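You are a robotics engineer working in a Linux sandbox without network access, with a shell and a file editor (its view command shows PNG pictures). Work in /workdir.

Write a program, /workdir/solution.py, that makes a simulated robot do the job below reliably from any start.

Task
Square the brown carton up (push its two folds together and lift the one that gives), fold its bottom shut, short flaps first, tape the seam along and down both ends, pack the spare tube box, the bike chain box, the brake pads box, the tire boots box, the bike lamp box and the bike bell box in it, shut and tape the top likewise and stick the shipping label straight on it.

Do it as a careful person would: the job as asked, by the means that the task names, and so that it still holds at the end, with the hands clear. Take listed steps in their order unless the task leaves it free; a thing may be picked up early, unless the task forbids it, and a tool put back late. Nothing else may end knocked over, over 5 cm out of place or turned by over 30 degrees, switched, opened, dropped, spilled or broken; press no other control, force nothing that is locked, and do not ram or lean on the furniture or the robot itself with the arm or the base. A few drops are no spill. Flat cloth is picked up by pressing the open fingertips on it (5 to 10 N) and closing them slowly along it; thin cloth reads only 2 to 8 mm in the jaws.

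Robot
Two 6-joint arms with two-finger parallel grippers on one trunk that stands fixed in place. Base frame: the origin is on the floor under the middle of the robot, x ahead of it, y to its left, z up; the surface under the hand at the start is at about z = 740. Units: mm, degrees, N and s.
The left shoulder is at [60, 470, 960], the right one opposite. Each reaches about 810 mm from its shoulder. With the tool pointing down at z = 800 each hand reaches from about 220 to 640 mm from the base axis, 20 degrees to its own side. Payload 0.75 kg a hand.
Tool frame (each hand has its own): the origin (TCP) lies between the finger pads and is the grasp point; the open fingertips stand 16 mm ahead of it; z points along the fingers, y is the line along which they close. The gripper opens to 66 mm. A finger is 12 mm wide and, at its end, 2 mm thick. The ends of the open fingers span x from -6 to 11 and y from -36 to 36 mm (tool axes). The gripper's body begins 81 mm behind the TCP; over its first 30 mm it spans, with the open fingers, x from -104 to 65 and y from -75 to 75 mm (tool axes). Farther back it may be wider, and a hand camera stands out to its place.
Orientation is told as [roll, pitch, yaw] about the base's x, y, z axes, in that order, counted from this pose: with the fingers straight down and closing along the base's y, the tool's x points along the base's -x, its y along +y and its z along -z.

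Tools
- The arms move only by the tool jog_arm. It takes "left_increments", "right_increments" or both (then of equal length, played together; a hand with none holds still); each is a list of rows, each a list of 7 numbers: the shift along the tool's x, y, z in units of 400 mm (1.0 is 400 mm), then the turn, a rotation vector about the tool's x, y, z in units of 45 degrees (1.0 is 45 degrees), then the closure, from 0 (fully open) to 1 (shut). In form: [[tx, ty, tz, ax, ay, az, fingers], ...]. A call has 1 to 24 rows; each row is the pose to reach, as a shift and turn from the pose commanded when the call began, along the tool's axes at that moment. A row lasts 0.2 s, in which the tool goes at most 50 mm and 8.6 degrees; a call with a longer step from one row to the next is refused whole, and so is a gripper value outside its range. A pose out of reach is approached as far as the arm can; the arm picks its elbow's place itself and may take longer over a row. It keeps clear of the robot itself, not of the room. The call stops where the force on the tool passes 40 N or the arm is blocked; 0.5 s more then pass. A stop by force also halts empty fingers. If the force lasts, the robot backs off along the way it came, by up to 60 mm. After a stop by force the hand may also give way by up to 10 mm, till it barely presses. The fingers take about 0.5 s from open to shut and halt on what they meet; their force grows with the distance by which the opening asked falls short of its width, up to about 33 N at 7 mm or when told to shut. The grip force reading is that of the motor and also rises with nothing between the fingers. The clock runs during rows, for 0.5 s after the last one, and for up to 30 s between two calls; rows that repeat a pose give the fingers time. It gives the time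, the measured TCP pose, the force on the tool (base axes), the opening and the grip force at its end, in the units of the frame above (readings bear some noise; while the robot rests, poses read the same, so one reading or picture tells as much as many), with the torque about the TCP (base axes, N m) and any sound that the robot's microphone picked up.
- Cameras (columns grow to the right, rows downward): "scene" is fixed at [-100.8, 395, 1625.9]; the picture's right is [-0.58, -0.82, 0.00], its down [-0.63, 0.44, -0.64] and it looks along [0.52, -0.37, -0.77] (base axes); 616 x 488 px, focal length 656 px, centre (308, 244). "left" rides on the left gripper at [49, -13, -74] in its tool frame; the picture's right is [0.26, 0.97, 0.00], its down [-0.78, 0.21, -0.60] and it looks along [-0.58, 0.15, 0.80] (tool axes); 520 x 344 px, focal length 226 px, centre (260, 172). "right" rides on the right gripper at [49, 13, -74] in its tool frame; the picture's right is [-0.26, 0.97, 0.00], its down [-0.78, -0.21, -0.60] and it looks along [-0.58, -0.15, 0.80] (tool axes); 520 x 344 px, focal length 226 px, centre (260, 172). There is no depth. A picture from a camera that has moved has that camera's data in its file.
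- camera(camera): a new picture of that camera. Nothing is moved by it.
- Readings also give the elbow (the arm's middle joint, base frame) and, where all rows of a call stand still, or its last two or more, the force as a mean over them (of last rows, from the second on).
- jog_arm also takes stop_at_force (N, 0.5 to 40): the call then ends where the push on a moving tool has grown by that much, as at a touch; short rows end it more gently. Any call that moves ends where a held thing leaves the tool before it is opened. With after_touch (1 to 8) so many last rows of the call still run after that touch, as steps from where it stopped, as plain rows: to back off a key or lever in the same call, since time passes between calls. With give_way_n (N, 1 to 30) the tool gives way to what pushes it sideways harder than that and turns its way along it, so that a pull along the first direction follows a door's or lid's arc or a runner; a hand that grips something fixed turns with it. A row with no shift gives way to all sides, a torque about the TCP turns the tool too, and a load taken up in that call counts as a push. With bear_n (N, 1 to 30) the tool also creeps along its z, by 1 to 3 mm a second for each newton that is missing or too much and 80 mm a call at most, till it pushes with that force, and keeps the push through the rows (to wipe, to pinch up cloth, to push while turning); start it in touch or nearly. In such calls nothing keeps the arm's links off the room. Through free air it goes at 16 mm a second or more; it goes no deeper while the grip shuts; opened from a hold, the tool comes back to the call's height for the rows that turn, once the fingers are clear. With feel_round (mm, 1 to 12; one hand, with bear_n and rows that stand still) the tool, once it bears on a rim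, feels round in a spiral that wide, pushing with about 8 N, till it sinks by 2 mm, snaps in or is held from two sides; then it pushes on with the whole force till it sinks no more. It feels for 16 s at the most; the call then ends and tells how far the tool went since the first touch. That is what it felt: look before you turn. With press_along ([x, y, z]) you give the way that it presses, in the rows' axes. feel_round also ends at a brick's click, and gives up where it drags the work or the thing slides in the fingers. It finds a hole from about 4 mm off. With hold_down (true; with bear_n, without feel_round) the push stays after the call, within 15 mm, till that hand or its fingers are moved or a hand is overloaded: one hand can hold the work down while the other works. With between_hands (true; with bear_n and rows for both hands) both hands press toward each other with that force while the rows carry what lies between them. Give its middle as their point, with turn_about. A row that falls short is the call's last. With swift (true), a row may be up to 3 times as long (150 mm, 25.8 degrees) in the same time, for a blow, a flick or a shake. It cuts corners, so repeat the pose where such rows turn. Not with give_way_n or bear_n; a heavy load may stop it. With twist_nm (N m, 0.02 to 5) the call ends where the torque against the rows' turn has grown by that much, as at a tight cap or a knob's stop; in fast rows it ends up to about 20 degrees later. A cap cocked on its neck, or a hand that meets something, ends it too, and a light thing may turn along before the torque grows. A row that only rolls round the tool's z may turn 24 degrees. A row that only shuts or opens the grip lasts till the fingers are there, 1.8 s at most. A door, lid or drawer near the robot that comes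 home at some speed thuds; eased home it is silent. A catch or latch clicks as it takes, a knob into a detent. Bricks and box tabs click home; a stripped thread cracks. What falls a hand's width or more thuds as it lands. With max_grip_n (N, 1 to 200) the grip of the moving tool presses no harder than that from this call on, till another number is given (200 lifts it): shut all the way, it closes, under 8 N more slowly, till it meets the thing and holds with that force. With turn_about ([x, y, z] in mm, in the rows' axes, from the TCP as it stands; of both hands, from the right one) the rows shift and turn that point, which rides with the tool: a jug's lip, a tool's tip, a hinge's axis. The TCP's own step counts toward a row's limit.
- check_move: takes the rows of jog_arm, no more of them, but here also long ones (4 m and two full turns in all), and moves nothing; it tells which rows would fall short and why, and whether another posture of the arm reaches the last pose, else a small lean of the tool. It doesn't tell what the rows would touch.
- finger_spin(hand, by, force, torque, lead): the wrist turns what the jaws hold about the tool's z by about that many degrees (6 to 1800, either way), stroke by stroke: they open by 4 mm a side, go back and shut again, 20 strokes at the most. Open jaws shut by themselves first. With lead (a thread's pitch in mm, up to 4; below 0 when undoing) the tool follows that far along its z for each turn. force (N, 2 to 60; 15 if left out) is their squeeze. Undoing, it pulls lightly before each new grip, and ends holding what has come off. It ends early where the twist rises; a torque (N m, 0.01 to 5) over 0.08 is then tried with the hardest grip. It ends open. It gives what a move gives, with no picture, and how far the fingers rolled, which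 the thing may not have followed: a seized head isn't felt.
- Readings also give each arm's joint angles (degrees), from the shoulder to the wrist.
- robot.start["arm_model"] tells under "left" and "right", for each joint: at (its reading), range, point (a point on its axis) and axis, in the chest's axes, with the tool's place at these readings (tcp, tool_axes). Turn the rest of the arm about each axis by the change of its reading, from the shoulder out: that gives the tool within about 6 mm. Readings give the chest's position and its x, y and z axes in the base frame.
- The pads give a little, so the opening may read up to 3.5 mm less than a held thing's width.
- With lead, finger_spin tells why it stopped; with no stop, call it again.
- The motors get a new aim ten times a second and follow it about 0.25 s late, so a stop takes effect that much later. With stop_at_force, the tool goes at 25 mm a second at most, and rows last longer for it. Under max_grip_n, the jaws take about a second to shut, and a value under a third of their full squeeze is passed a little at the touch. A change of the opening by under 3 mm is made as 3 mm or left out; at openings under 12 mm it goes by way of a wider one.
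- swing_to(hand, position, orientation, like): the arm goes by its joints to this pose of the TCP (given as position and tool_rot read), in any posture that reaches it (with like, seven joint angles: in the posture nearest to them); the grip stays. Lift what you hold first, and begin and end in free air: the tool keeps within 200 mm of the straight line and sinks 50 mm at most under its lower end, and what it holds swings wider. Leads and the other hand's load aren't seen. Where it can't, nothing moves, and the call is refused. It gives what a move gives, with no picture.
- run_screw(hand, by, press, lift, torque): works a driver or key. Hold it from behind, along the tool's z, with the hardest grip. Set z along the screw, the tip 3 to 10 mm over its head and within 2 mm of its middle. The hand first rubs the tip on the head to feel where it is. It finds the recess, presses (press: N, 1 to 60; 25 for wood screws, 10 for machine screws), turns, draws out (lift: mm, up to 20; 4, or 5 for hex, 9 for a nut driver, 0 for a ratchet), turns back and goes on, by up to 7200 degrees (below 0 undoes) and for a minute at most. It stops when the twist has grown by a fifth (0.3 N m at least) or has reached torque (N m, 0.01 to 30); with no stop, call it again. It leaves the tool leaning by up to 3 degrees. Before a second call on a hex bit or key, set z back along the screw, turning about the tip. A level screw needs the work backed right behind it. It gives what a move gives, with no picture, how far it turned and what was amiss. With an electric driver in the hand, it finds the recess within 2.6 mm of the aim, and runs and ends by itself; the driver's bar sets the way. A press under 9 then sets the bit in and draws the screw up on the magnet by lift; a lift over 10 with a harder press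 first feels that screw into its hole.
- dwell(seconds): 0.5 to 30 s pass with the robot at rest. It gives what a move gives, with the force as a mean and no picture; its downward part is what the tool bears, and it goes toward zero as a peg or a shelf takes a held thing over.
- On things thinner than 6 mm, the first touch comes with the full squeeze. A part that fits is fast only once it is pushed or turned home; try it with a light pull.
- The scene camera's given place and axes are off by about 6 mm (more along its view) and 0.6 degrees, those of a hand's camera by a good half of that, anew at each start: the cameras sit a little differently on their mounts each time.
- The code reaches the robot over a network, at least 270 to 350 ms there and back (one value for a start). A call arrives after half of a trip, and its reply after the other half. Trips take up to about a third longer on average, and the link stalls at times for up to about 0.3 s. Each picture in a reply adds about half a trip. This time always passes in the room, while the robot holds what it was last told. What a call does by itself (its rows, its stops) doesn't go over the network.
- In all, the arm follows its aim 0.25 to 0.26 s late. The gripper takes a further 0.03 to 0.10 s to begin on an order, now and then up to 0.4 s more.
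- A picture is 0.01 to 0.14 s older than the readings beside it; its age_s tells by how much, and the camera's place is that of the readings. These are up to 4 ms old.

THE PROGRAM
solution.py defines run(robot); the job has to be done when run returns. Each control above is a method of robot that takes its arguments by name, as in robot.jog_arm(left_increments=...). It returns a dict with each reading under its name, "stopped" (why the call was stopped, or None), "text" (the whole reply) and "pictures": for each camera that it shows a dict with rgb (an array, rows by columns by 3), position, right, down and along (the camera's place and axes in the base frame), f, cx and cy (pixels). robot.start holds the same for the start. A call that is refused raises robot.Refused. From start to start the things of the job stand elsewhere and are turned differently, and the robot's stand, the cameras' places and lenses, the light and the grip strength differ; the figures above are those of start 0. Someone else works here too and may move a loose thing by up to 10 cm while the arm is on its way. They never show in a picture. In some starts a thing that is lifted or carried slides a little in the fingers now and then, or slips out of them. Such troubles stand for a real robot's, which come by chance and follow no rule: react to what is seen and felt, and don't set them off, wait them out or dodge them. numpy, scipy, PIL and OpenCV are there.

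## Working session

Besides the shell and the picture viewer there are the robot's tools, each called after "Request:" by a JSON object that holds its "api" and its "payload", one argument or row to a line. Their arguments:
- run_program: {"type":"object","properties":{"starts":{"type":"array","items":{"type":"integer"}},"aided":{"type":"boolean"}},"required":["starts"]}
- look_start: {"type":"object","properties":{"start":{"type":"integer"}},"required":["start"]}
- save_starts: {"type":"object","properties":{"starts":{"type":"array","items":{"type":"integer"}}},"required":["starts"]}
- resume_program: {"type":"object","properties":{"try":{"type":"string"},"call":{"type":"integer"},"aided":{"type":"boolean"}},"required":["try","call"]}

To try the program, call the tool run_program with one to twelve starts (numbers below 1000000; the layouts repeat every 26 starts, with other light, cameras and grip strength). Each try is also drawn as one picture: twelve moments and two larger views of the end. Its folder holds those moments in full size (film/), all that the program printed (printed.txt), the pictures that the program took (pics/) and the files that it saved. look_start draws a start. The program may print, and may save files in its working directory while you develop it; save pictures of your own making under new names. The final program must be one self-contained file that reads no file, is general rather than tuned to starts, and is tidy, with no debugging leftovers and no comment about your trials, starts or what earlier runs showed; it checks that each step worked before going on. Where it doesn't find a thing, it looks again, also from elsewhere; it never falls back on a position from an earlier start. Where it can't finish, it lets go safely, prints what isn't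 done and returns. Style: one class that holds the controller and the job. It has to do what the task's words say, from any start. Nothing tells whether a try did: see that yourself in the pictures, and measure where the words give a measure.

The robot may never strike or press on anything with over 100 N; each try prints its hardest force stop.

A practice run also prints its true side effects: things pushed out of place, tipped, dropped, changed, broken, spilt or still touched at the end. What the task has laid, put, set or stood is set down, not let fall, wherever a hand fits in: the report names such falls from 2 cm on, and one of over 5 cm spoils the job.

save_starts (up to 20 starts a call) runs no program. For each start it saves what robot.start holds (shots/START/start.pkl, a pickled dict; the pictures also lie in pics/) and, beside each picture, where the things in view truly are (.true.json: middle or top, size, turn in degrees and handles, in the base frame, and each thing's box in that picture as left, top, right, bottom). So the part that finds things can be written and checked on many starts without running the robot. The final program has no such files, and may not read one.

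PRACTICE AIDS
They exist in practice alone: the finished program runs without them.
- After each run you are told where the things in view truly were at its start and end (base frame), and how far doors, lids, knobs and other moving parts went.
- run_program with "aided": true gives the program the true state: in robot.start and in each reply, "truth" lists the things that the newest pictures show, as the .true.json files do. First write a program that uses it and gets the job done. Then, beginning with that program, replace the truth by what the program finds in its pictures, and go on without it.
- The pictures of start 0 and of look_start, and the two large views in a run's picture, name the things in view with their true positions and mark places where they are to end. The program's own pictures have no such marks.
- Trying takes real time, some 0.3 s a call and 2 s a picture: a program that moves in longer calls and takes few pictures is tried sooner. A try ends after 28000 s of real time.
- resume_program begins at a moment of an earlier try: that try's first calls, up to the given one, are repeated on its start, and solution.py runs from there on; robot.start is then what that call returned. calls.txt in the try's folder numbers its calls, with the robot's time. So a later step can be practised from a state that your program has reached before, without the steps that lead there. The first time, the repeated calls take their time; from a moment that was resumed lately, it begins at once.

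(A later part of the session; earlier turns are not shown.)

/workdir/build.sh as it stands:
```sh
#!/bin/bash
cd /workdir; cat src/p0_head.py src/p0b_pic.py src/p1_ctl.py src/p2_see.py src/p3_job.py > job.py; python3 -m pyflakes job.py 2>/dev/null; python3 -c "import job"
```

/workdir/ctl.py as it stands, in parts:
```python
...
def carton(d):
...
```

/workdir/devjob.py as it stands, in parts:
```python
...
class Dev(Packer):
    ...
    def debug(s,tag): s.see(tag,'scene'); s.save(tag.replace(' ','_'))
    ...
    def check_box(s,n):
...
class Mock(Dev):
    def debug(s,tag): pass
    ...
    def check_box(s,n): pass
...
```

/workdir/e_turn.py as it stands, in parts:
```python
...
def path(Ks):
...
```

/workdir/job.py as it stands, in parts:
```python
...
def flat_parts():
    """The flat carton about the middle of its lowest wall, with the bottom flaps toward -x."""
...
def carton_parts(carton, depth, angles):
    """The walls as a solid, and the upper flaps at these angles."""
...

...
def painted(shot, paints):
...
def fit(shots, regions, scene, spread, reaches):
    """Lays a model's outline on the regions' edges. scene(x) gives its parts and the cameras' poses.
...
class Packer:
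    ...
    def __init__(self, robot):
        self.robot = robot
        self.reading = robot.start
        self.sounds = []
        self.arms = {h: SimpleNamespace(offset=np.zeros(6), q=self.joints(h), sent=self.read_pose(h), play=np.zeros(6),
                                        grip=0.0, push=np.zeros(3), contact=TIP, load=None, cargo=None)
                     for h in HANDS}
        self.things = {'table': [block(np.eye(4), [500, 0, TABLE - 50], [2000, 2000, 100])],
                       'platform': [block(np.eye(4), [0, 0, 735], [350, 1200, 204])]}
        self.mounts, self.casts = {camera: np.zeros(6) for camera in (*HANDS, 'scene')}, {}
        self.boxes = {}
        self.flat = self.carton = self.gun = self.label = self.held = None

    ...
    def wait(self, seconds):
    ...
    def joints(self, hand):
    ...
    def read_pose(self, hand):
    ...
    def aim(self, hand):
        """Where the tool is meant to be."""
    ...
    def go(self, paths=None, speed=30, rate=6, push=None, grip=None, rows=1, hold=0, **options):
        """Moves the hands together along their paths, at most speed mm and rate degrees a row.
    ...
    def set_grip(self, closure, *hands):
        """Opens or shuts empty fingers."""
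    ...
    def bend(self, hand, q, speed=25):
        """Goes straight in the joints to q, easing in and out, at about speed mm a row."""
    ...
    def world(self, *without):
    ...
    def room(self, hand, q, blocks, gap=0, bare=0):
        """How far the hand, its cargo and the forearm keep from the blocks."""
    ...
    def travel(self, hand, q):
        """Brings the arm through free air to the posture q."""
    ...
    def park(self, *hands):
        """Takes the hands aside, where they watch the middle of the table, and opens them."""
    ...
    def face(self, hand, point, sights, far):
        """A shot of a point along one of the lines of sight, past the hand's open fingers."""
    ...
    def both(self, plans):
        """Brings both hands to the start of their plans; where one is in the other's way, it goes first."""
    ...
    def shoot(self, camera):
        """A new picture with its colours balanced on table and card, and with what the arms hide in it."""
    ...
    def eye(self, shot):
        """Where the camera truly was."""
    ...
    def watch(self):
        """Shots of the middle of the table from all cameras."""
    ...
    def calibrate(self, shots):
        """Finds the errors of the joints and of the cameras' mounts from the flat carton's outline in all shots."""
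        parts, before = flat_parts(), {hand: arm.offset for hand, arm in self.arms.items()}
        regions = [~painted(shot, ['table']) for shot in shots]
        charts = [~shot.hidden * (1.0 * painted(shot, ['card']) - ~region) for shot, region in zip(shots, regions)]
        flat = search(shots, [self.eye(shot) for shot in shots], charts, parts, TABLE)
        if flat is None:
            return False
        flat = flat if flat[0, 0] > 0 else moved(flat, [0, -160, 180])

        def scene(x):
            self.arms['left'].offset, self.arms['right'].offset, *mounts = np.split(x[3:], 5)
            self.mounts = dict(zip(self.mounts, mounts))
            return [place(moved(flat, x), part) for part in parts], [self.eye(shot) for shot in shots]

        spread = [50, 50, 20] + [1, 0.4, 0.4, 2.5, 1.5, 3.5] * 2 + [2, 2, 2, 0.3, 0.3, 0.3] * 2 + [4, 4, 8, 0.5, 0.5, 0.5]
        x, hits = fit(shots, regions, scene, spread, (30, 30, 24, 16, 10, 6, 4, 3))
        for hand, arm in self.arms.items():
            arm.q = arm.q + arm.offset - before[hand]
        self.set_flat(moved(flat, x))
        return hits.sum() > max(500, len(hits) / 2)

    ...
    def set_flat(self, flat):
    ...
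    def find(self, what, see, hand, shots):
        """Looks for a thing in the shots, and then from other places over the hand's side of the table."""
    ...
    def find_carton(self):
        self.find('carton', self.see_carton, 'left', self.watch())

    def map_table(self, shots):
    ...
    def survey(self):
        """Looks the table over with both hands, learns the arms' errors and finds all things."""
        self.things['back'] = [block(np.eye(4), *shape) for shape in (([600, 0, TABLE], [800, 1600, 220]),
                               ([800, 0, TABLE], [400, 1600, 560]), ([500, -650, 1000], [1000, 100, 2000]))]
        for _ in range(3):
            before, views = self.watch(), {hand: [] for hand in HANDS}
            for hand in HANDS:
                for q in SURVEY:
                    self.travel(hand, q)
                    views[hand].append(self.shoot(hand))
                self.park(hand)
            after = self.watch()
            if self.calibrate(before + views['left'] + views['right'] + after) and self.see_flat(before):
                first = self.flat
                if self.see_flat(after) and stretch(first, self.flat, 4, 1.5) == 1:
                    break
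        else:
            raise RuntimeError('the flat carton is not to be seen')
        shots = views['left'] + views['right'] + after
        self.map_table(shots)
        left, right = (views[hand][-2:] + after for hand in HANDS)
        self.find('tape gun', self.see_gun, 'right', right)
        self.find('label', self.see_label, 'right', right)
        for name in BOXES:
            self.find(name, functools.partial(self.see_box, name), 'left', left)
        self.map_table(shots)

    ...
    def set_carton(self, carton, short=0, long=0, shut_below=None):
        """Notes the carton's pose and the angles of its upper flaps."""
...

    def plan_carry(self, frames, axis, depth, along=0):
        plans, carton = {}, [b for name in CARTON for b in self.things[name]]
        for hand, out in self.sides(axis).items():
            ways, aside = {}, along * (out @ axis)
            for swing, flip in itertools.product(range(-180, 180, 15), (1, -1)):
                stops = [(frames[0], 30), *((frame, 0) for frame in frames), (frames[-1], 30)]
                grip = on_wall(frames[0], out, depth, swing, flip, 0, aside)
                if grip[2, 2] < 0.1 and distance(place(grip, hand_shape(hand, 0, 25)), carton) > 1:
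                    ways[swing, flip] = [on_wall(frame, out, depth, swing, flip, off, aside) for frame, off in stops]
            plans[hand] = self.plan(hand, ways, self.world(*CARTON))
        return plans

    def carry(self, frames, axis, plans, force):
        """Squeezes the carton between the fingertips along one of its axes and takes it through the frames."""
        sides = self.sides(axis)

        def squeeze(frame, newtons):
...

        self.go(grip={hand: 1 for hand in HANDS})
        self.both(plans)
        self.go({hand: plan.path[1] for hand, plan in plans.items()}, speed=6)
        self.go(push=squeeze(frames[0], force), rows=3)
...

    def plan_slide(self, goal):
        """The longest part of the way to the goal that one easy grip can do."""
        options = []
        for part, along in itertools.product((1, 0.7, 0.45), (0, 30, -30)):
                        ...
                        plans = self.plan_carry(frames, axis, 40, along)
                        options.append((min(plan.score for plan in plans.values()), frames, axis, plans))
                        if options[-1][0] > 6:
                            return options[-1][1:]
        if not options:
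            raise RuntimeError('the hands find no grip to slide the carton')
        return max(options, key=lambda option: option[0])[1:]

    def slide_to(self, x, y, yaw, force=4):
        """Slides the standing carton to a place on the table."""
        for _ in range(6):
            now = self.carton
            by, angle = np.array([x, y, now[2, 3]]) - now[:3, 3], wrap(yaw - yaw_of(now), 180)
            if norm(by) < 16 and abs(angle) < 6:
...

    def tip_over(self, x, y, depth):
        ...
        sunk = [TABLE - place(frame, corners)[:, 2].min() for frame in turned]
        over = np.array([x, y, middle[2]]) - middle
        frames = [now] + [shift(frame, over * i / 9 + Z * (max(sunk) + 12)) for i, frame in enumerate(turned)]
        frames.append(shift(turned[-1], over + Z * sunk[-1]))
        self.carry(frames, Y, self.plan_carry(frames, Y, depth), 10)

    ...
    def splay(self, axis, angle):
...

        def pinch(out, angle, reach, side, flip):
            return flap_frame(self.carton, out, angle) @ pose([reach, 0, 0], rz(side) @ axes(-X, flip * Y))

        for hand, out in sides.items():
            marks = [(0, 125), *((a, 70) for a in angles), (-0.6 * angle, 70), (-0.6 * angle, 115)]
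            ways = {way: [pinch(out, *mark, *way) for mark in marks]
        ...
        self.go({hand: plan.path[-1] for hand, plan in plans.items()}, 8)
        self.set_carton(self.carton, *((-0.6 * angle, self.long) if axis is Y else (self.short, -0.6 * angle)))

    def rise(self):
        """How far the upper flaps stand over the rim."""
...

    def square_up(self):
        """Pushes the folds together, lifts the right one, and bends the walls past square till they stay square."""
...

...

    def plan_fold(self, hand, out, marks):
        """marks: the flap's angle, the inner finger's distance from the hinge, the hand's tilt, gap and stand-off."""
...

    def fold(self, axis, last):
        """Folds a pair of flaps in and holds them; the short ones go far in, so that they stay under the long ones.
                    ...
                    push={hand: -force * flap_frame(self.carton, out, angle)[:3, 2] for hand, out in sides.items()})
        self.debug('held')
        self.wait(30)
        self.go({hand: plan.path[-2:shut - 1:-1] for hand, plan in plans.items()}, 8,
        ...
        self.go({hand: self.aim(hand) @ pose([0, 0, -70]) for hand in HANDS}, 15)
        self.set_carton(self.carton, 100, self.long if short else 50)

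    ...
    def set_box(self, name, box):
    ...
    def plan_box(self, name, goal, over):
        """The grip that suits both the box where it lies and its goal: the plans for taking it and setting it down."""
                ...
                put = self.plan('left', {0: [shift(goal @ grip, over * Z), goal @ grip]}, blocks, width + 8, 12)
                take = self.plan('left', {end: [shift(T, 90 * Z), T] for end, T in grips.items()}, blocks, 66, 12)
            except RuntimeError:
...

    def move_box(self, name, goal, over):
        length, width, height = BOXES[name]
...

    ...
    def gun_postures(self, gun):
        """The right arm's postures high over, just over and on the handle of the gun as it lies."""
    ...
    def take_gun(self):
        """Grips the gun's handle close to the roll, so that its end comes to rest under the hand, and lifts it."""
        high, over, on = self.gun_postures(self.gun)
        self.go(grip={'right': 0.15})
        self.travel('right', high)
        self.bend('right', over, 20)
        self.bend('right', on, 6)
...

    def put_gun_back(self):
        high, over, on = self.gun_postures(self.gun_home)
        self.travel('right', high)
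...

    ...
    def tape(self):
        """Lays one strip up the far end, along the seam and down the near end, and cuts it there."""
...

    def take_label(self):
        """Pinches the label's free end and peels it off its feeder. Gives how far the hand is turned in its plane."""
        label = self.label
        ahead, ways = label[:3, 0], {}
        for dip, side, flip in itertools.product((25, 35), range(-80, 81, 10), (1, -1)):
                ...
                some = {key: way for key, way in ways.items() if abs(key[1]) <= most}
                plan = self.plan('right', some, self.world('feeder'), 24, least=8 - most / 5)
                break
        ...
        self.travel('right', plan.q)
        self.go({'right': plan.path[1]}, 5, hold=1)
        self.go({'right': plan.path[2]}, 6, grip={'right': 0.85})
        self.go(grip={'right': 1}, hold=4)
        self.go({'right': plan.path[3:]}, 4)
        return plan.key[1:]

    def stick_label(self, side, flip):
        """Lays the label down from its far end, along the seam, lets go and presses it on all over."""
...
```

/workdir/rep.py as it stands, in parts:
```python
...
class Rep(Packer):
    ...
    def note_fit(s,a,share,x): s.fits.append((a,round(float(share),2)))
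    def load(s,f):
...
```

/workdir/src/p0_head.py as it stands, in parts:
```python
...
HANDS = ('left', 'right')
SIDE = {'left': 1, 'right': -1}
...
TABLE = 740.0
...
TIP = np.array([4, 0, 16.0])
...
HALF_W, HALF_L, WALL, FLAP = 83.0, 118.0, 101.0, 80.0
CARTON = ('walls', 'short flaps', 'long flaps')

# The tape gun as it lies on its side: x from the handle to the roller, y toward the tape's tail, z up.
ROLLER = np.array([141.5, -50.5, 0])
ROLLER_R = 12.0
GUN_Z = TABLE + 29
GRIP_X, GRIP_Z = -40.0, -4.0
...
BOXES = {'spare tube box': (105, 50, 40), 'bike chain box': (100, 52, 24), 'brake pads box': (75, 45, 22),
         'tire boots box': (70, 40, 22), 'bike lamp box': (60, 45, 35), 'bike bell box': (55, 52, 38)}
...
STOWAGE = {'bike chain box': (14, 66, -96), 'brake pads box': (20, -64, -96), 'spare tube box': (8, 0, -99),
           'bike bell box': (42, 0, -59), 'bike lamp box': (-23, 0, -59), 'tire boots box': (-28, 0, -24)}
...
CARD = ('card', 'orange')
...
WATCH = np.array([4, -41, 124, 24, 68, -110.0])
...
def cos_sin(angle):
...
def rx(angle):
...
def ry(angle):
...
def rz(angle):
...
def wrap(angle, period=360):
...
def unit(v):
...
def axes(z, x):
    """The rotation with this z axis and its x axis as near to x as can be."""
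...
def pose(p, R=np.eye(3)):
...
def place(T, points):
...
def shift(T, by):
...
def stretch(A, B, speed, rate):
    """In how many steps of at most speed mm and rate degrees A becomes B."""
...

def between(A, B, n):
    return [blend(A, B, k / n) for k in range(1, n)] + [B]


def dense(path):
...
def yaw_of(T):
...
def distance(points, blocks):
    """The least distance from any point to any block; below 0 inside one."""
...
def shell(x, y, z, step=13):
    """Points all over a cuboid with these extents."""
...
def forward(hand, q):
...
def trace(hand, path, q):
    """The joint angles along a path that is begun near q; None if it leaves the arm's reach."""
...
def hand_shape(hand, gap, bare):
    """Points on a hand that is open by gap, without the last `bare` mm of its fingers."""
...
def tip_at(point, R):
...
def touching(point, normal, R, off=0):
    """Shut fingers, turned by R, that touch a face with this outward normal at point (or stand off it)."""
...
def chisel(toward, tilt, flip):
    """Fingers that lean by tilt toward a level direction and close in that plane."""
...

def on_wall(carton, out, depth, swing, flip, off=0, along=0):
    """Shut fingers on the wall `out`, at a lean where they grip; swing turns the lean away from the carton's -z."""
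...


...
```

```bash
cd /workdir && python3 - <<'P'
s=open('src/p0_head.py').read()
s=s.replace('''def on_wall(''','''def on_folds(flat, opened, rocked=0, slid=0, tilts=(29, 26), off=0):
    """Both hands on the folds of the flat carton once it is opened by that angle, rocked up and slid to the right."""
    (c, s), along = cos_sin(opened), flat[:3, 1]
    base = flat @ pose([0, -115 - slid, 3.4], rx(rocked))
    return {'left': tip_at(place(base, [0, 232 + off, -3.4]), chisel(-along, tilts[0], -1)),
            'right': tip_at(place(base, [0, -160 * c - 2 - off, 160 * s + 0.5]), chisel(along, tilts[1], 1))}


def on_wall(''')
s=s.replace('''CARTON = ('walls', 'short flaps', 'long flaps')
''','''CARTON = ('walls', 'short flaps', 'long flaps')
# Squaring it up, stage by stage: the squeeze, how far it is opened, rocked up and slid, and the hands' tilts.
SQUARING = ((6, 45), (3, 60, 0, 15, (29, 33)), (3, 75, 0, 40, (34, 42)), (3, 85, 0, 70, (45, 48)),
            (2, 92, 0, 80, (48, 50)), (2, 95, 8, 80, (52, 52)), (2, 100, 18, 70, (55, 55)), (2, 110, 25, 70, (55, 55)),
            (2, 120, 32, 70, (55, 55)), (2, 130, 38, 70, (55, 55)), (2, 140, 44, 70, (55, 55)))
''')
s=s.replace('''def between(''','''def alike(A, B, mm, degrees):
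    return stretch(A, B, mm, degrees) == 1


def between(''')
open('src/p0_head.py','w').write(s)

s=open('src/p2_see.py').read()
s=s.replace("stretch(first, self.flat, 4, 1.5) == 1","alike(first, self.flat, 4, 1.5)")
s=s.replace('''        self.find('carton', self.see_carton, 'left', self.watch())
''','''        """Looks for the carton, flat or erected, and gives its pose."""
        self.find('carton', self.see_flat if self.carton is None else self.see_carton, 'left', self.watch())
        return self.flat if self.carton is None else self.carton

    def carton_stays(self):
        """Whether the scene camera plainly shows the carton where it was."""
        shot, erected = self.shoot('scene'), self.carton is not None
        parts = (carton_parts(self.carton, self.depth, np.repeat([self.short, self.long], 2)) if erected
                 else [place(self.flat, part) for part in flat_parts()])
        x, hits = fit([shot], [painted(shot, CARD)], lambda x: ([part + [*x, 0] for part in parts], [self.eye(shot)]),
                      [10, 10], (5, 3))
        self.note_fit('stays', hits.sum() / (len(hits) + 20), np.r_[x, len(hits)])
        return hits.sum() > 0.4 * (len(hits) + 20) and norm(x) < 6
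''')
open('src/p2_see.py','w').write(s)

s=open('src/p1_ctl.py').read()
s+='''
    def retreat(self):
        """Stops pushing, and draws both hands clear."""
        for hand, arm in self.arms.items():
            arm.sent, arm.q, arm.push = self.read_pose(hand), self.joints(hand) + arm.offset, np.zeros(3)
        self.park()

    def attempt(self, step, *arguments, tries=3):
        """Does a step; if it goes wrong, begins it again with the hands drawn back."""
        for _ in range(tries - 1):
            try:
                return step(*arguments)
            except RuntimeError as trouble:
                print(f'Trying again, since {trouble}.')
                self.retreat()
        return step(*arguments)
'''
s=s.replace('''        for hand, arm in self.arms.items():
            arm.sent, arm.q, arm.push = self.read_pose(hand), self.joints(hand) + arm.offset, np.zeros(3)
        self.park()
''','''        self.go(push={hand: np.zeros(3) for hand in HANDS}, rows=3)
        self.park()
''')
open('src/p1_ctl.py','w').write(s)

s=open('src/p3_job.py').read()
def cut(a,b,new):
    global s
    i=s.index(a); j=s.index(b,i) if b else len(s); s=s[:i]+new+s[j:]
s=s.replace('''    def plan_carry(''','''    def approach(self, planner, closure):
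        """Brings both hands up to the carton by planner()'s plans; anew, if it has been moved meanwhile."""
        certain = False
        for _ in range(5):
            plans, was = planner(), self.flat if self.carton is None else self.carton
            self.set_grip(closure)
            self.both(plans)
            if certain or self.carton_stays():
                return plans
            certain = alike(was, self.find_carton(), 6, 3)
        raise RuntimeError('the carton does not stay in its place')

    def plan_carry(''')
s=s.replace('''            plans[hand] = self.plan(hand, ways, self.world(*CARTON))
        return plans
''','''            plans[hand] = self.plan(hand, ways, self.world(*CARTON))
            plans[hand].frames, plans[hand].out = frames, out
        return plans
''')
cut("    def carry(","        self.go({hand: plan.path[1]",'''    def carry(self, planner, force):
        """Squeezes the carton between the fingertips and takes it through the frames that planner() has chosen."""
        plans = self.approach(planner, 1)
        frames = plans['left'].frames

        def squeeze(frame, newtons):
            return {hand: -newtons * frame[:3, :3] @ plan.out for hand, plan in plans.items()}

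''')
cut("    def plan_slide(","        options = []",'''    def plan_slide(self, x, y, yaw):
        """The longest part of the way to that place that one easy grip can do."""
        now = self.carton
        goal = pose([x, y, now[2, 3]], rz(wrap(yaw - yaw_of(now), 180)) @ now[:3, :3])
''')
s=s.replace("plans.values()), frames, axis, plans))","plans.values()), plans))").replace("return options[-1][1:]","return plans").replace("key=lambda option: option[0])[1:]\n\n    def slide_to","key=lambda option: option[0])[1]\n\n    def slide_to")
cut("    def slide_to(","        now = self.carton\n        middle",'''    def slide_to(self, y, yaw, force=4):
        """Slides the standing carton to a place at the station."""
        for _ in range(7):
            if norm(self.carton[:2, 3] - [self.station, y]) < 16 and abs(wrap(yaw - yaw_of(self.carton), 180)) < 6:
                return
            self.carry(lambda: self.plan_slide(self.station, y, yaw), force)
            self.find_carton()
        raise RuntimeError('the carton does not slide to its place')

    def plan_tip(self, y, depth):
        """To lift the carton by its ends, at its centre of mass, tip it forward by a quarter turn and set it down."""
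''')
s=s.replace("over = np.array([x, y, middle[2]]) - middle","over = np.array([self.station, y, middle[2]]) - middle")
cut("        self.carry(frames, Y,","        def pinch(",'''        return self.plan_carry(frames, Y, depth)

    def turn_over(self):
        self.carry(lambda: self.plan_tip(-13, 62), 10)
        self.find_carton()
        self.carry(lambda: self.plan_tip(-13, 62), 10)
        self.set_carton(self.carton @ pose(-WALL * Z, ry(180)), 0, 0, shut_below=True)
        self.find_carton()

    def plan_splay(self):
        plans = {}

''')
cut("        for hand, out in sides.items():\n            marks = [(0, 125)","        self.go({hand: plan.path[1]",'''        for hand, out in self.sides(X).items():
            marks = [(self.long, 125), *((a, 70) for a in np.linspace(self.long, -80, 8)), (-48, 70), (-48, 115)]
            ways = {way: [pinch(out, *mark, *way) for mark in marks]
                    for way in itertools.product((0, -15, 15, -30, 30), (1, -1))}
            plans[hand] = self.plan(hand, ways, self.world('long flaps'), 40)
        return plans

    def splay(self):
        """Pinches the long flaps by their edges and bends them out till they stay so, to give the hand room."""
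        plans = self.approach(self.plan_splay, 0.4)
''')
cut("        self.set_carton(self.carton, *((-0.6","    def rise",'''        self.set_carton(self.carton, self.short, -46)
        self.find_carton()

''')
cut("    def square_up(","    def plan_fold(",'''    def plan_drag(self):
        """To drag the flat carton to where the fingers have most room beside its folds."""
        blocks = self.world('table', 'flat', 'drop', 'back', 'wall')
        fingers = np.vstack([place(T, hand_shape(hand, 0, 0)) for _, *shape in ((0, 2, 0, 0, (29, 26), 8), *SQUARING[:7:2])
                             for hand, T in on_folds(np.eye(4), *shape).items()])
        fingers, sheet = fingers[fingers[:, 2] < 90], shell((-131, 131), (-275, 115), (0, 12), 26)

        def merit(goal):
            way = min(distance(place(frame, sheet), blocks) for frame in between(self.flat, goal, 4))
            return (min(distance(place(goal, fingers), blocks), 18) + 2 * min(way, 5) - abs(yaw_of(goal)) / 3
                    - norm(goal[:2, 3] - [self.station, 35]) / 20)

        goal = max((pose([self.station + x, y, TABLE], rz(yaw)) for x in range(-15, 46, 15) for y in range(-20, 81, 8)
                    for yaw in range(-15, 16, 5)), key=merit)
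        frames, plans = [self.flat, *between(self.flat, goal, 4)], {}
        for hand, y in (('left', 60), ('right', -110)):
            ways = {}
            for yaw, tilt, flip in itertools.product(range(-60, 61, 20), (10, 45), (1, -1)):
                on = touching(np.array([0, y, 10]), Z, chisel(rz(yaw) @ Y * -SIDE[hand], tilt, flip))
                ways[yaw, tilt, flip] = [shift(frames[0] @ on, 40 * Z), *(f @ on for f in frames), shift(goal @ on, 40 * Z)]
            plans[hand] = self.plan(hand, ways, self.world('flat'))
            plans[hand].goal, plans[hand].needed = goal, merit(self.flat) < merit(goal) - 9
        return plans

    def make_room(self):
        """Drags the flat carton under the fingertips till its folds lie free and square to the robot."""
        for _ in range(4):
            if not self.plan_drag()['left'].needed:
                return
            plans = self.approach(self.plan_drag, 1)
            self.go({hand: plan.path[1] for hand, plan in plans.items()}, 6)
            self.go(push={hand: -7 * Z for hand in HANDS}, rows=3)
            self.go({hand: plan.path[2:-1] for hand, plan in plans.items()}, 6, 2,
                    push={hand: 3 * unit(plan.path[-1][:3, 3] - plan.path[0][:3, 3]) - 7 * Z for hand, plan in plans.items()})
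            self.go(push={hand: np.zeros(3) for hand in HANDS}, rows=3)
            self.go({hand: plan.path[-1] for hand, plan in plans.items()}, 10)
            self.set_flat(plans['left'].goal)
            self.find_carton()

    def square_up(self):
        """Pushes the folds together, lifts the right one, and bends the walls past square till they stay square."""
        def planner():
            near, last = on_folds(self.flat, 2, off=8), on_folds(self.flat, 90, 0, 70, (47, 55))
            return {hand: self.plan(hand, {0: [shift(near[hand], 70 * Z), near[hand], last[hand]]}, [], least=-10)
                    for hand in HANDS}

        def move(force, *shape, speed=8):
            goal = on_folds(self.flat, *shape)
            line = unit(place(goal['left'], TIP) - place(goal['right'], TIP))
            self.go(goal, speed, 3, push={'left': -force * line, 'right': force * line})
            tips = [place(self.where(hand), TIP) - place(goal[hand], TIP) for hand in HANDS]
            return (tips[0] - tips[1]) @ line

        self.approach(planner, 1)
        flat, along, near = self.flat, self.flat[:3, 1], on_folds(self.flat, 2, off=8)
        self.go({hand: shift(near[hand], 20 * Z) for hand in HANDS}, 15)
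        self.go(near, 6)
        self.go(on_folds(flat, 2), 3)
        for force in (8, 13, 17):
            self.go(on_folds(flat, 2), push={'left': -force * along, 'right': force * along}, rows=3)
            self.go(on_folds(flat, 5), rows=3)
        self.go(on_folds(flat, 14), 4)
        self.note_fit('span', move(8, 25), [move(*stage) for stage in SQUARING])
        self.wait(30)
        for opened, rocked, tilt in ((125, 28, 55), (110, 13, 55), (100, 4, 51), (90, 0, 47), (75, 0, 47)):
            move(0, opened, rocked, 70, (tilt, 55))
        self.go({'left': [shift(self.aim('left'), 12 * along), shift(self.aim('left'), 30 * along + 100 * Z)],
                 'right': shift(self.aim('right'), -25 * along + 40 * Z)}, 12)
        del self.things['flat']
        self.set_carton(flat @ pose([-WALL / 2, -70, HALF_W], axes(-X, Z)), 0, 0, shut_below=False)
        self.find_carton()

''')
cut("        sides = self.sides(axis)\n        plans = {hand: self.plan_fold","        self.go({hand: plan.path[1]",'''        plans = self.approach(lambda: {hand: self.plan_fold(hand, out, marks) for hand, out in self.sides(axis).items()}, 0)
        sides = self.sides(axis)
''')
s=s.replace("self.set_carton(self.carton, 100, self.long if short else 50)","self.set_carton(self.carton, 100, self.long if short else 52)\n        self.find_carton()")
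s=s.replace("        self.debug('held')\n","")
cut("    def move_box(","    # -----",'''    def hover(self, name, goal, over):
        """Brings the open hand over the box and looks at it from there. Gives the plans for moving it."""
        see = functools.partial(self.see_box, name)
        for _ in range(4):
            was, (_, take, put) = self.boxes[name], self.plan_box(name, goal, over)
            self.set_grip(0, 'left')
            self.travel('left', take.q)
            self.find(name, see, 'left', [self.shoot('left')])
            if alike(was, self.boxes[name], 8, 5):
                take.path = [self.boxes[name] @ inv(was) @ T for T in take.path]
                self.travel('left', take.q)
                return take, put
        raise RuntimeError(f'the {name} does not stay in its place')

    def move_box(self, name, goal, over):
        arm, width, (take, put) = self.arms['left'], BOXES[name][1], self.hover(name, goal, over)

        def check():
            if abs(self.gap('left') + 1 - width) > 5:
                raise RuntimeError(f'the {name} is not in the fingers')

        self.go({'left': shift(take.path[1], 35 * Z)}, 20)
        self.go({'left': take.path[1]}, 6, hold=1)
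        self.go(grip={'left': 1}, hold=7, max_grip_n=12)
        held = inv(self.where('left')) @ self.boxes[name]
        try:
            check()
            arm.cargo, arm.load = place(held, shell(*np.outer(BOXES[name], [-0.5, 0.5]), 20)), (0.12, held[:3, 3])
            del self.things[name]
            self.go({'left': shift(take.path[1], 90 * Z)}, 12)
            check()
            self.travel('left', put.q)
            check()
            self.go({'left': shift(put.path[1], 25 * Z)}, 12)
            self.go({'left': put.path[1]}, 4, hold=1)
        finally:
            arm.cargo = arm.load = None
            self.go(grip={'left': 1 - (width + 8) / 66}, hold=4, max_grip_n=200)
        self.go({'left': shift(put.path[1], 30 * Z)}, 6)
        self.go({'left': put.path[0]}, 20)

    def bring_nearer(self, name):
        """Sets a box down where the hand can take it from straight above."""
        blocks, shape = self.world(name, 'table', 'drop'), shell(*np.outer(BOXES[name], [-0.5, 0.5]), 20)
        spots = [pose([x, y, TABLE + BOXES[name][2] / 2], rz(yaw)) for x in self.station + np.arange(-30, 150, 30)
                 for y in range(170, 500, 30) for yaw in (0, -30)]
        for spot in sorted(spots, key=lambda T: T[0, 3] / 20 - min(distance(place(T, shape), blocks), 45))[:10]:
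            with contextlib.suppress(RuntimeError):
                self.plan_box(name, spot, 90)
                break
        self.move_box(name, spot, 90)
        self.set_box(name, spot)

    def stow(self, name):
        inside = self.carton @ pose([0, 0, 0], rz(0 if self.sides(X)['right'][0] > 0 else 180))
        (x, y, floor), (_, width, height) = STOWAGE[name], BOXES[name]
        tilt = 25 * np.sign(y)
        c, s = cos_sin(abs(tilt))
        goal = inside @ pose([x, y, floor + 1.5 + height / 2 * c + width / 2 * s], rx(tilt))
        try:
            score = self.plan_box(name, goal, 85 - floor)[0]
        except RuntimeError:
            score = 0
        if score < 3:
            self.bring_nearer(name)
        self.move_box(name, goal, 85 - floor)
        self.set_box(name, inside @ pose([x, y, floor + height / 2]))
        self.check_box(name)

    def pack(self):
        self.slide_to(-25, -55)
        self.splay()
        for name in STOWAGE:
            self.attempt(self.stow, name, tries=4)
        for name in BOXES:
            del self.things[name]

''')
s=s.replace("{end: [shift(T, 90 * Z), T] for end, T in grips.items()}","{end: [shift(T, 90 * Z + 25 * T[:3, 0]), T] for end, T in grips.items()}")
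cut("        high, over, on = self.gun_postures(self.gun)\n","        self.bend('right', over, 20)",'''        self.set_grip(0, 'right')
        for _ in range(4):
            was = self.gun
            self.travel('right', self.gun_postures(was)[0])
            self.find('tape gun', self.see_gun, 'right', [self.shoot('right'), self.shoot('scene')])
            if alike(was, self.gun, 8, 4):
                break
        high, over, on = self.gun_postures(self.gun)
        self.set_grip(0.15, 'right')
        self.travel('right', high)
''')
s=s.replace("self.gun_home","self.gun")
s=s.replace('''        label = self.label
        ahead, ways''','''        label = self.label
        ahead, ways''')
cut("    def take_label(","        label = self.label\n","    def plan_peel(self):\n")
cut("                plan = self.plan('right', some","        self.go({'right': plan.path[1]}, 5",'''                return self.plan('right', some, self.world('feeder', 'label'), 24, least=8 - most / 5)
        raise RuntimeError('the label is out of reach')

    def take_label(self):
        """Pinches the label's free end and peels it off its feeder. Gives how the hand is turned on it."""
        for _ in range(4):
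            was = self.label
            shot = self.face('right', was[:3, 3], [[x, y, -1] for x in (0, 0.5, 1) for y in (-0.5, 0)], 260)
            self.find('label', self.see_label, 'right', [shot])
            if alike(was, self.label, 8, 4):
                break
        plan = self.plan_peel()
        self.set_grip(0.62, 'right')
        self.travel('right', plan.q)
''')
s=s.replace("""        self.go({'right': plan.path[3:]}, 4)
""","""        self.go({'right': plan.path[3:]}, 4)
        del self.things['label']
""")
s+='''
    # ----------------------------------------------------------------------------------------------------- the job

    def erect(self):
        self.station = max(400, self.edge + 100)
        self.make_room()
        self.square_up()
        self.carry(lambda: self.plan_tip(-36, WALL / 2), 10)
        self.find_carton()

    def shut(self, far_in, force):
        self.fold(Y, far_in)
        self.slide_to(-90, 53, force)
        self.fold(X, 90)

    def seal(self):
        self.take_gun()
        self.tape()
        self.park('left')
        self.put_gun_back()
        self.find_carton()

    def steps_of_job(self):
        yield 'survey', self.survey
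        yield 'erect', self.erect
        yield 'bottom', lambda: self.shut(162, 4)
        yield 'tape1', self.seal
        yield 'over', lambda: (self.slide_to(-13, 0), self.turn_over())
        yield 'pack', self.pack
        yield 'top', lambda: (self.find_carton(), self.slide_to(-13, 0, 8), self.shut(148, 8))
        yield 'tape2', self.seal
        yield 'label', lambda: (self.slide_to(-40, 0, 8), self.stick_label(*self.take_label()), self.park())
'''
open('src/p3_job.py','w').write(s)
P
./build.sh
cat > mock2.py <<'P'
# offline planning of the whole job on surveyed layouts
import sys,pickle,time,traceback
from job import *
class M(Packer):
    def __init__(s,st):
        class R: Refused=KeyError; start=pickle.load(open('/workdir/shots/21/start.pkl','rb'))
        super().__init__(R); L=pickle.load(open(f'/workdir/lay/{st}.pkl','rb')); off=L.pop('off'); s.__dict__.update(L); s.n=0; s.notes=[]
        for h in HANDS: a=s.arms[h]; a.offset=off[h]; a.q=WATCH.copy(); a.sent=forward(h,a.q)
    def call(s,name,**k): s.n+=1; return {'stopped':None}
    def where(s,h): return s.aim(h)
    def gap(s,h): return s.w if s.arms[h].grip==1 and s.w and h==s.wh else 66*(1-s.arms[h].grip)
    w=0
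    def move_box(s,n,*a): s.w,s.wh=BOXES[n][1],'left'; super().move_box(n,*a); s.w=0
    def seal(s,*a): s.w,s.wh=22,'right'; super().seal(*a); s.w=0
    def bring_nearer(s,n): s.notes.append('NEAR'); super().bring_nearer(n)
    def hover(s,*a): r=super().hover(*a); s.notes.append('%d/%d'%(r[0].score,r[1].score)); return r
    def approach(s,*a): r=super().approach(*a); s.notes.append('%s %d/%d'%(sys._getframe(1).f_code.co_name[:2],r['left'].score,r['right'].score)); return r
    def plan(s,hand,*a,**k):
        r=super().plan(hand,*a,**k); f=sys._getframe(1).f_code.co_name
        if f in('tape','plan_tape','press_top','plan_peel','stick_label'): s.notes.append('%s %d'%(f[:6],r.score)+(str(r.key) if f=='plan_peel' else ''))
        if 'tape' in f: s.notes.append('room %d'%min(s.room(hand,q,s.world(*CARTON),22) for q in trace(hand,dense(r.path),r.q)))
        return r
    def carton_stays(s): return True
    def nothing(s,*a,**k): return True
    survey=shoot=find=debug=note_fit=look_at_gun=check_box=nothing
if __name__=='__main__':
  for st in sys.argv[1:]:
    s=M(st); t=time.time(); out=[]
    try:
        for name,step in s.steps_of_job(): s.notes.append('|'+name); step()
    except RuntimeError as e: s.notes.append('FAIL %s in %s'%(e,[f.name for f in traceback.extract_tb(e.__traceback__)][-4:]))
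    print(st,'%ds %d calls'%(time.time()-t,s.n),*s.notes[1:],flush=True)
P
(python3 mock2.py 21 3 5 7 & python3 mock2.py 8 9 12 20; wait)
```

```text
21 62s 699 calls |erect ma 20/20 sq 19/19 ca 12/10 |bottom fo 4/10 ca 17/19 fo 19/19 |tape1 tape 5 room 30 press_ 19 press_ 19 |over ca 19/19 ca 12/13 ca 7/8 |pack ca 8/6 sp 13/17 19/15 9/9 19/8 19/20 19/19 19/20 |top ca 8/6 fo 19/19 ca 14/15 fo 15/19 |tape2 tape 19 room 0 press_ 19 press_ 19 |label ca 14/17 plan_p 16(25, 0, 1) stick_ 19 stick_ 19
8 65s 649 calls |erect ma 19/19 sq 19/19 ca 11/9 |bottom fo 4/10 ca 19/19 fo 19/19 |tape1 tape 6 room 78 press_ 19 press_ 19 |over ca 19/19 ca 11/11 ca 7/8 |pack ca 19/18 ca 19/19 sp 13/4 19/15 6/9 19/8 19/20 19/19 19/20 |top ca 9/11 ca 19/19 fo 19/19 ca 14/15 fo 15/0 |tape2 tape 19 room 40 press_ 19 press_ 19 |label ca 14/17 FAIL the label is out of reach in ['<module>', '<lambda>', 'take_label', 'plan_peel']
3 7s 149 calls |erect ma 20/19 sq 19/19 ca 10/12 |bottom fo 4/10 ca 19/19 fo 19/19 |tape1 FAIL the right arm finds no free way in ['seal', 'tape', 'plan', 'plan']
9 67s 697 calls |erect ma 19/19 sq 19/19 ca 7/11 |bottom fo 4/10 ca 19/19 fo 19/19 |tape1 tape 6 room 46 press_ 19 press_ 19 |over ca 19/19 ca 12/13 ca 7/10 |pack ca 7/6 sp 13/18 19/15 18/19 19/8 19/20 19/19 19/20 |top ca 8/6 fo 19/19 ca 14/15 fo 15/19 |tape2 tape 19 room 27 press_ 19 press_ 19 |label ca 14/17 plan_p 18(25, 0, 1) stick_ 19 stick_ 19
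12 4s 138 calls |erect sq 19/19 ca 13/16 |bottom fo 4/10 ca 16/17 fo 19/19 |tape1 FAIL the right arm finds no free way in ['seal', 'tape', 'plan', 'plan']
5 69s 731 calls |erect ma 19/20 sq 19/19 ca 9/12 |bottom fo 4/10 ca 19/19 fo 19/19 |tape1 tape 6 room 40 press_ 19 press_ 19 |over ca 19/19 ca 12/11 ca 7/8 |pack ca 19/18 ca 19/19 sp 13/5 19/15 11/9 16/8 19/20 19/19 17/20 |top ca 10/11 ca 19/19 fo 19/19 ca 14/15 fo 16/19 |tape2 tape 19 room 17 press_ 19 press_ 19 |label ca 14/17 plan_p 19(25, 0, -1) stick_ 20 stick_ 19
7 9s 163 calls |erect ma 19/15 sq 19/19 ca 10/9 |bottom fo 0/9 ca 19/17 fo 19/19 |tape1 FAIL the right arm finds no free way in ['seal', 'tape', 'plan', 'plan']
20 61s 689 calls |erect ma 19/19 sq 19/19 ca 11/9 |bottom fo 4/10 ca 19/19 fo 19/19 |tape1 tape 5 room 30 press_ 19 press_ 19 |over ca 19/19 ca 8/12 ca 7/10 |pack ca 6/6 sp 13/19 19/15 8/9 20/8 19/20 19/19 19/20 |top ca 8/6 fo 19/19 ca 14/15 fo 15/19 |tape2 tape 19 room 0 press_ 19 press_ 19 |label ca 14/17 plan_p 18(25, 0, 1) stick_ 19 stick_ 19
```

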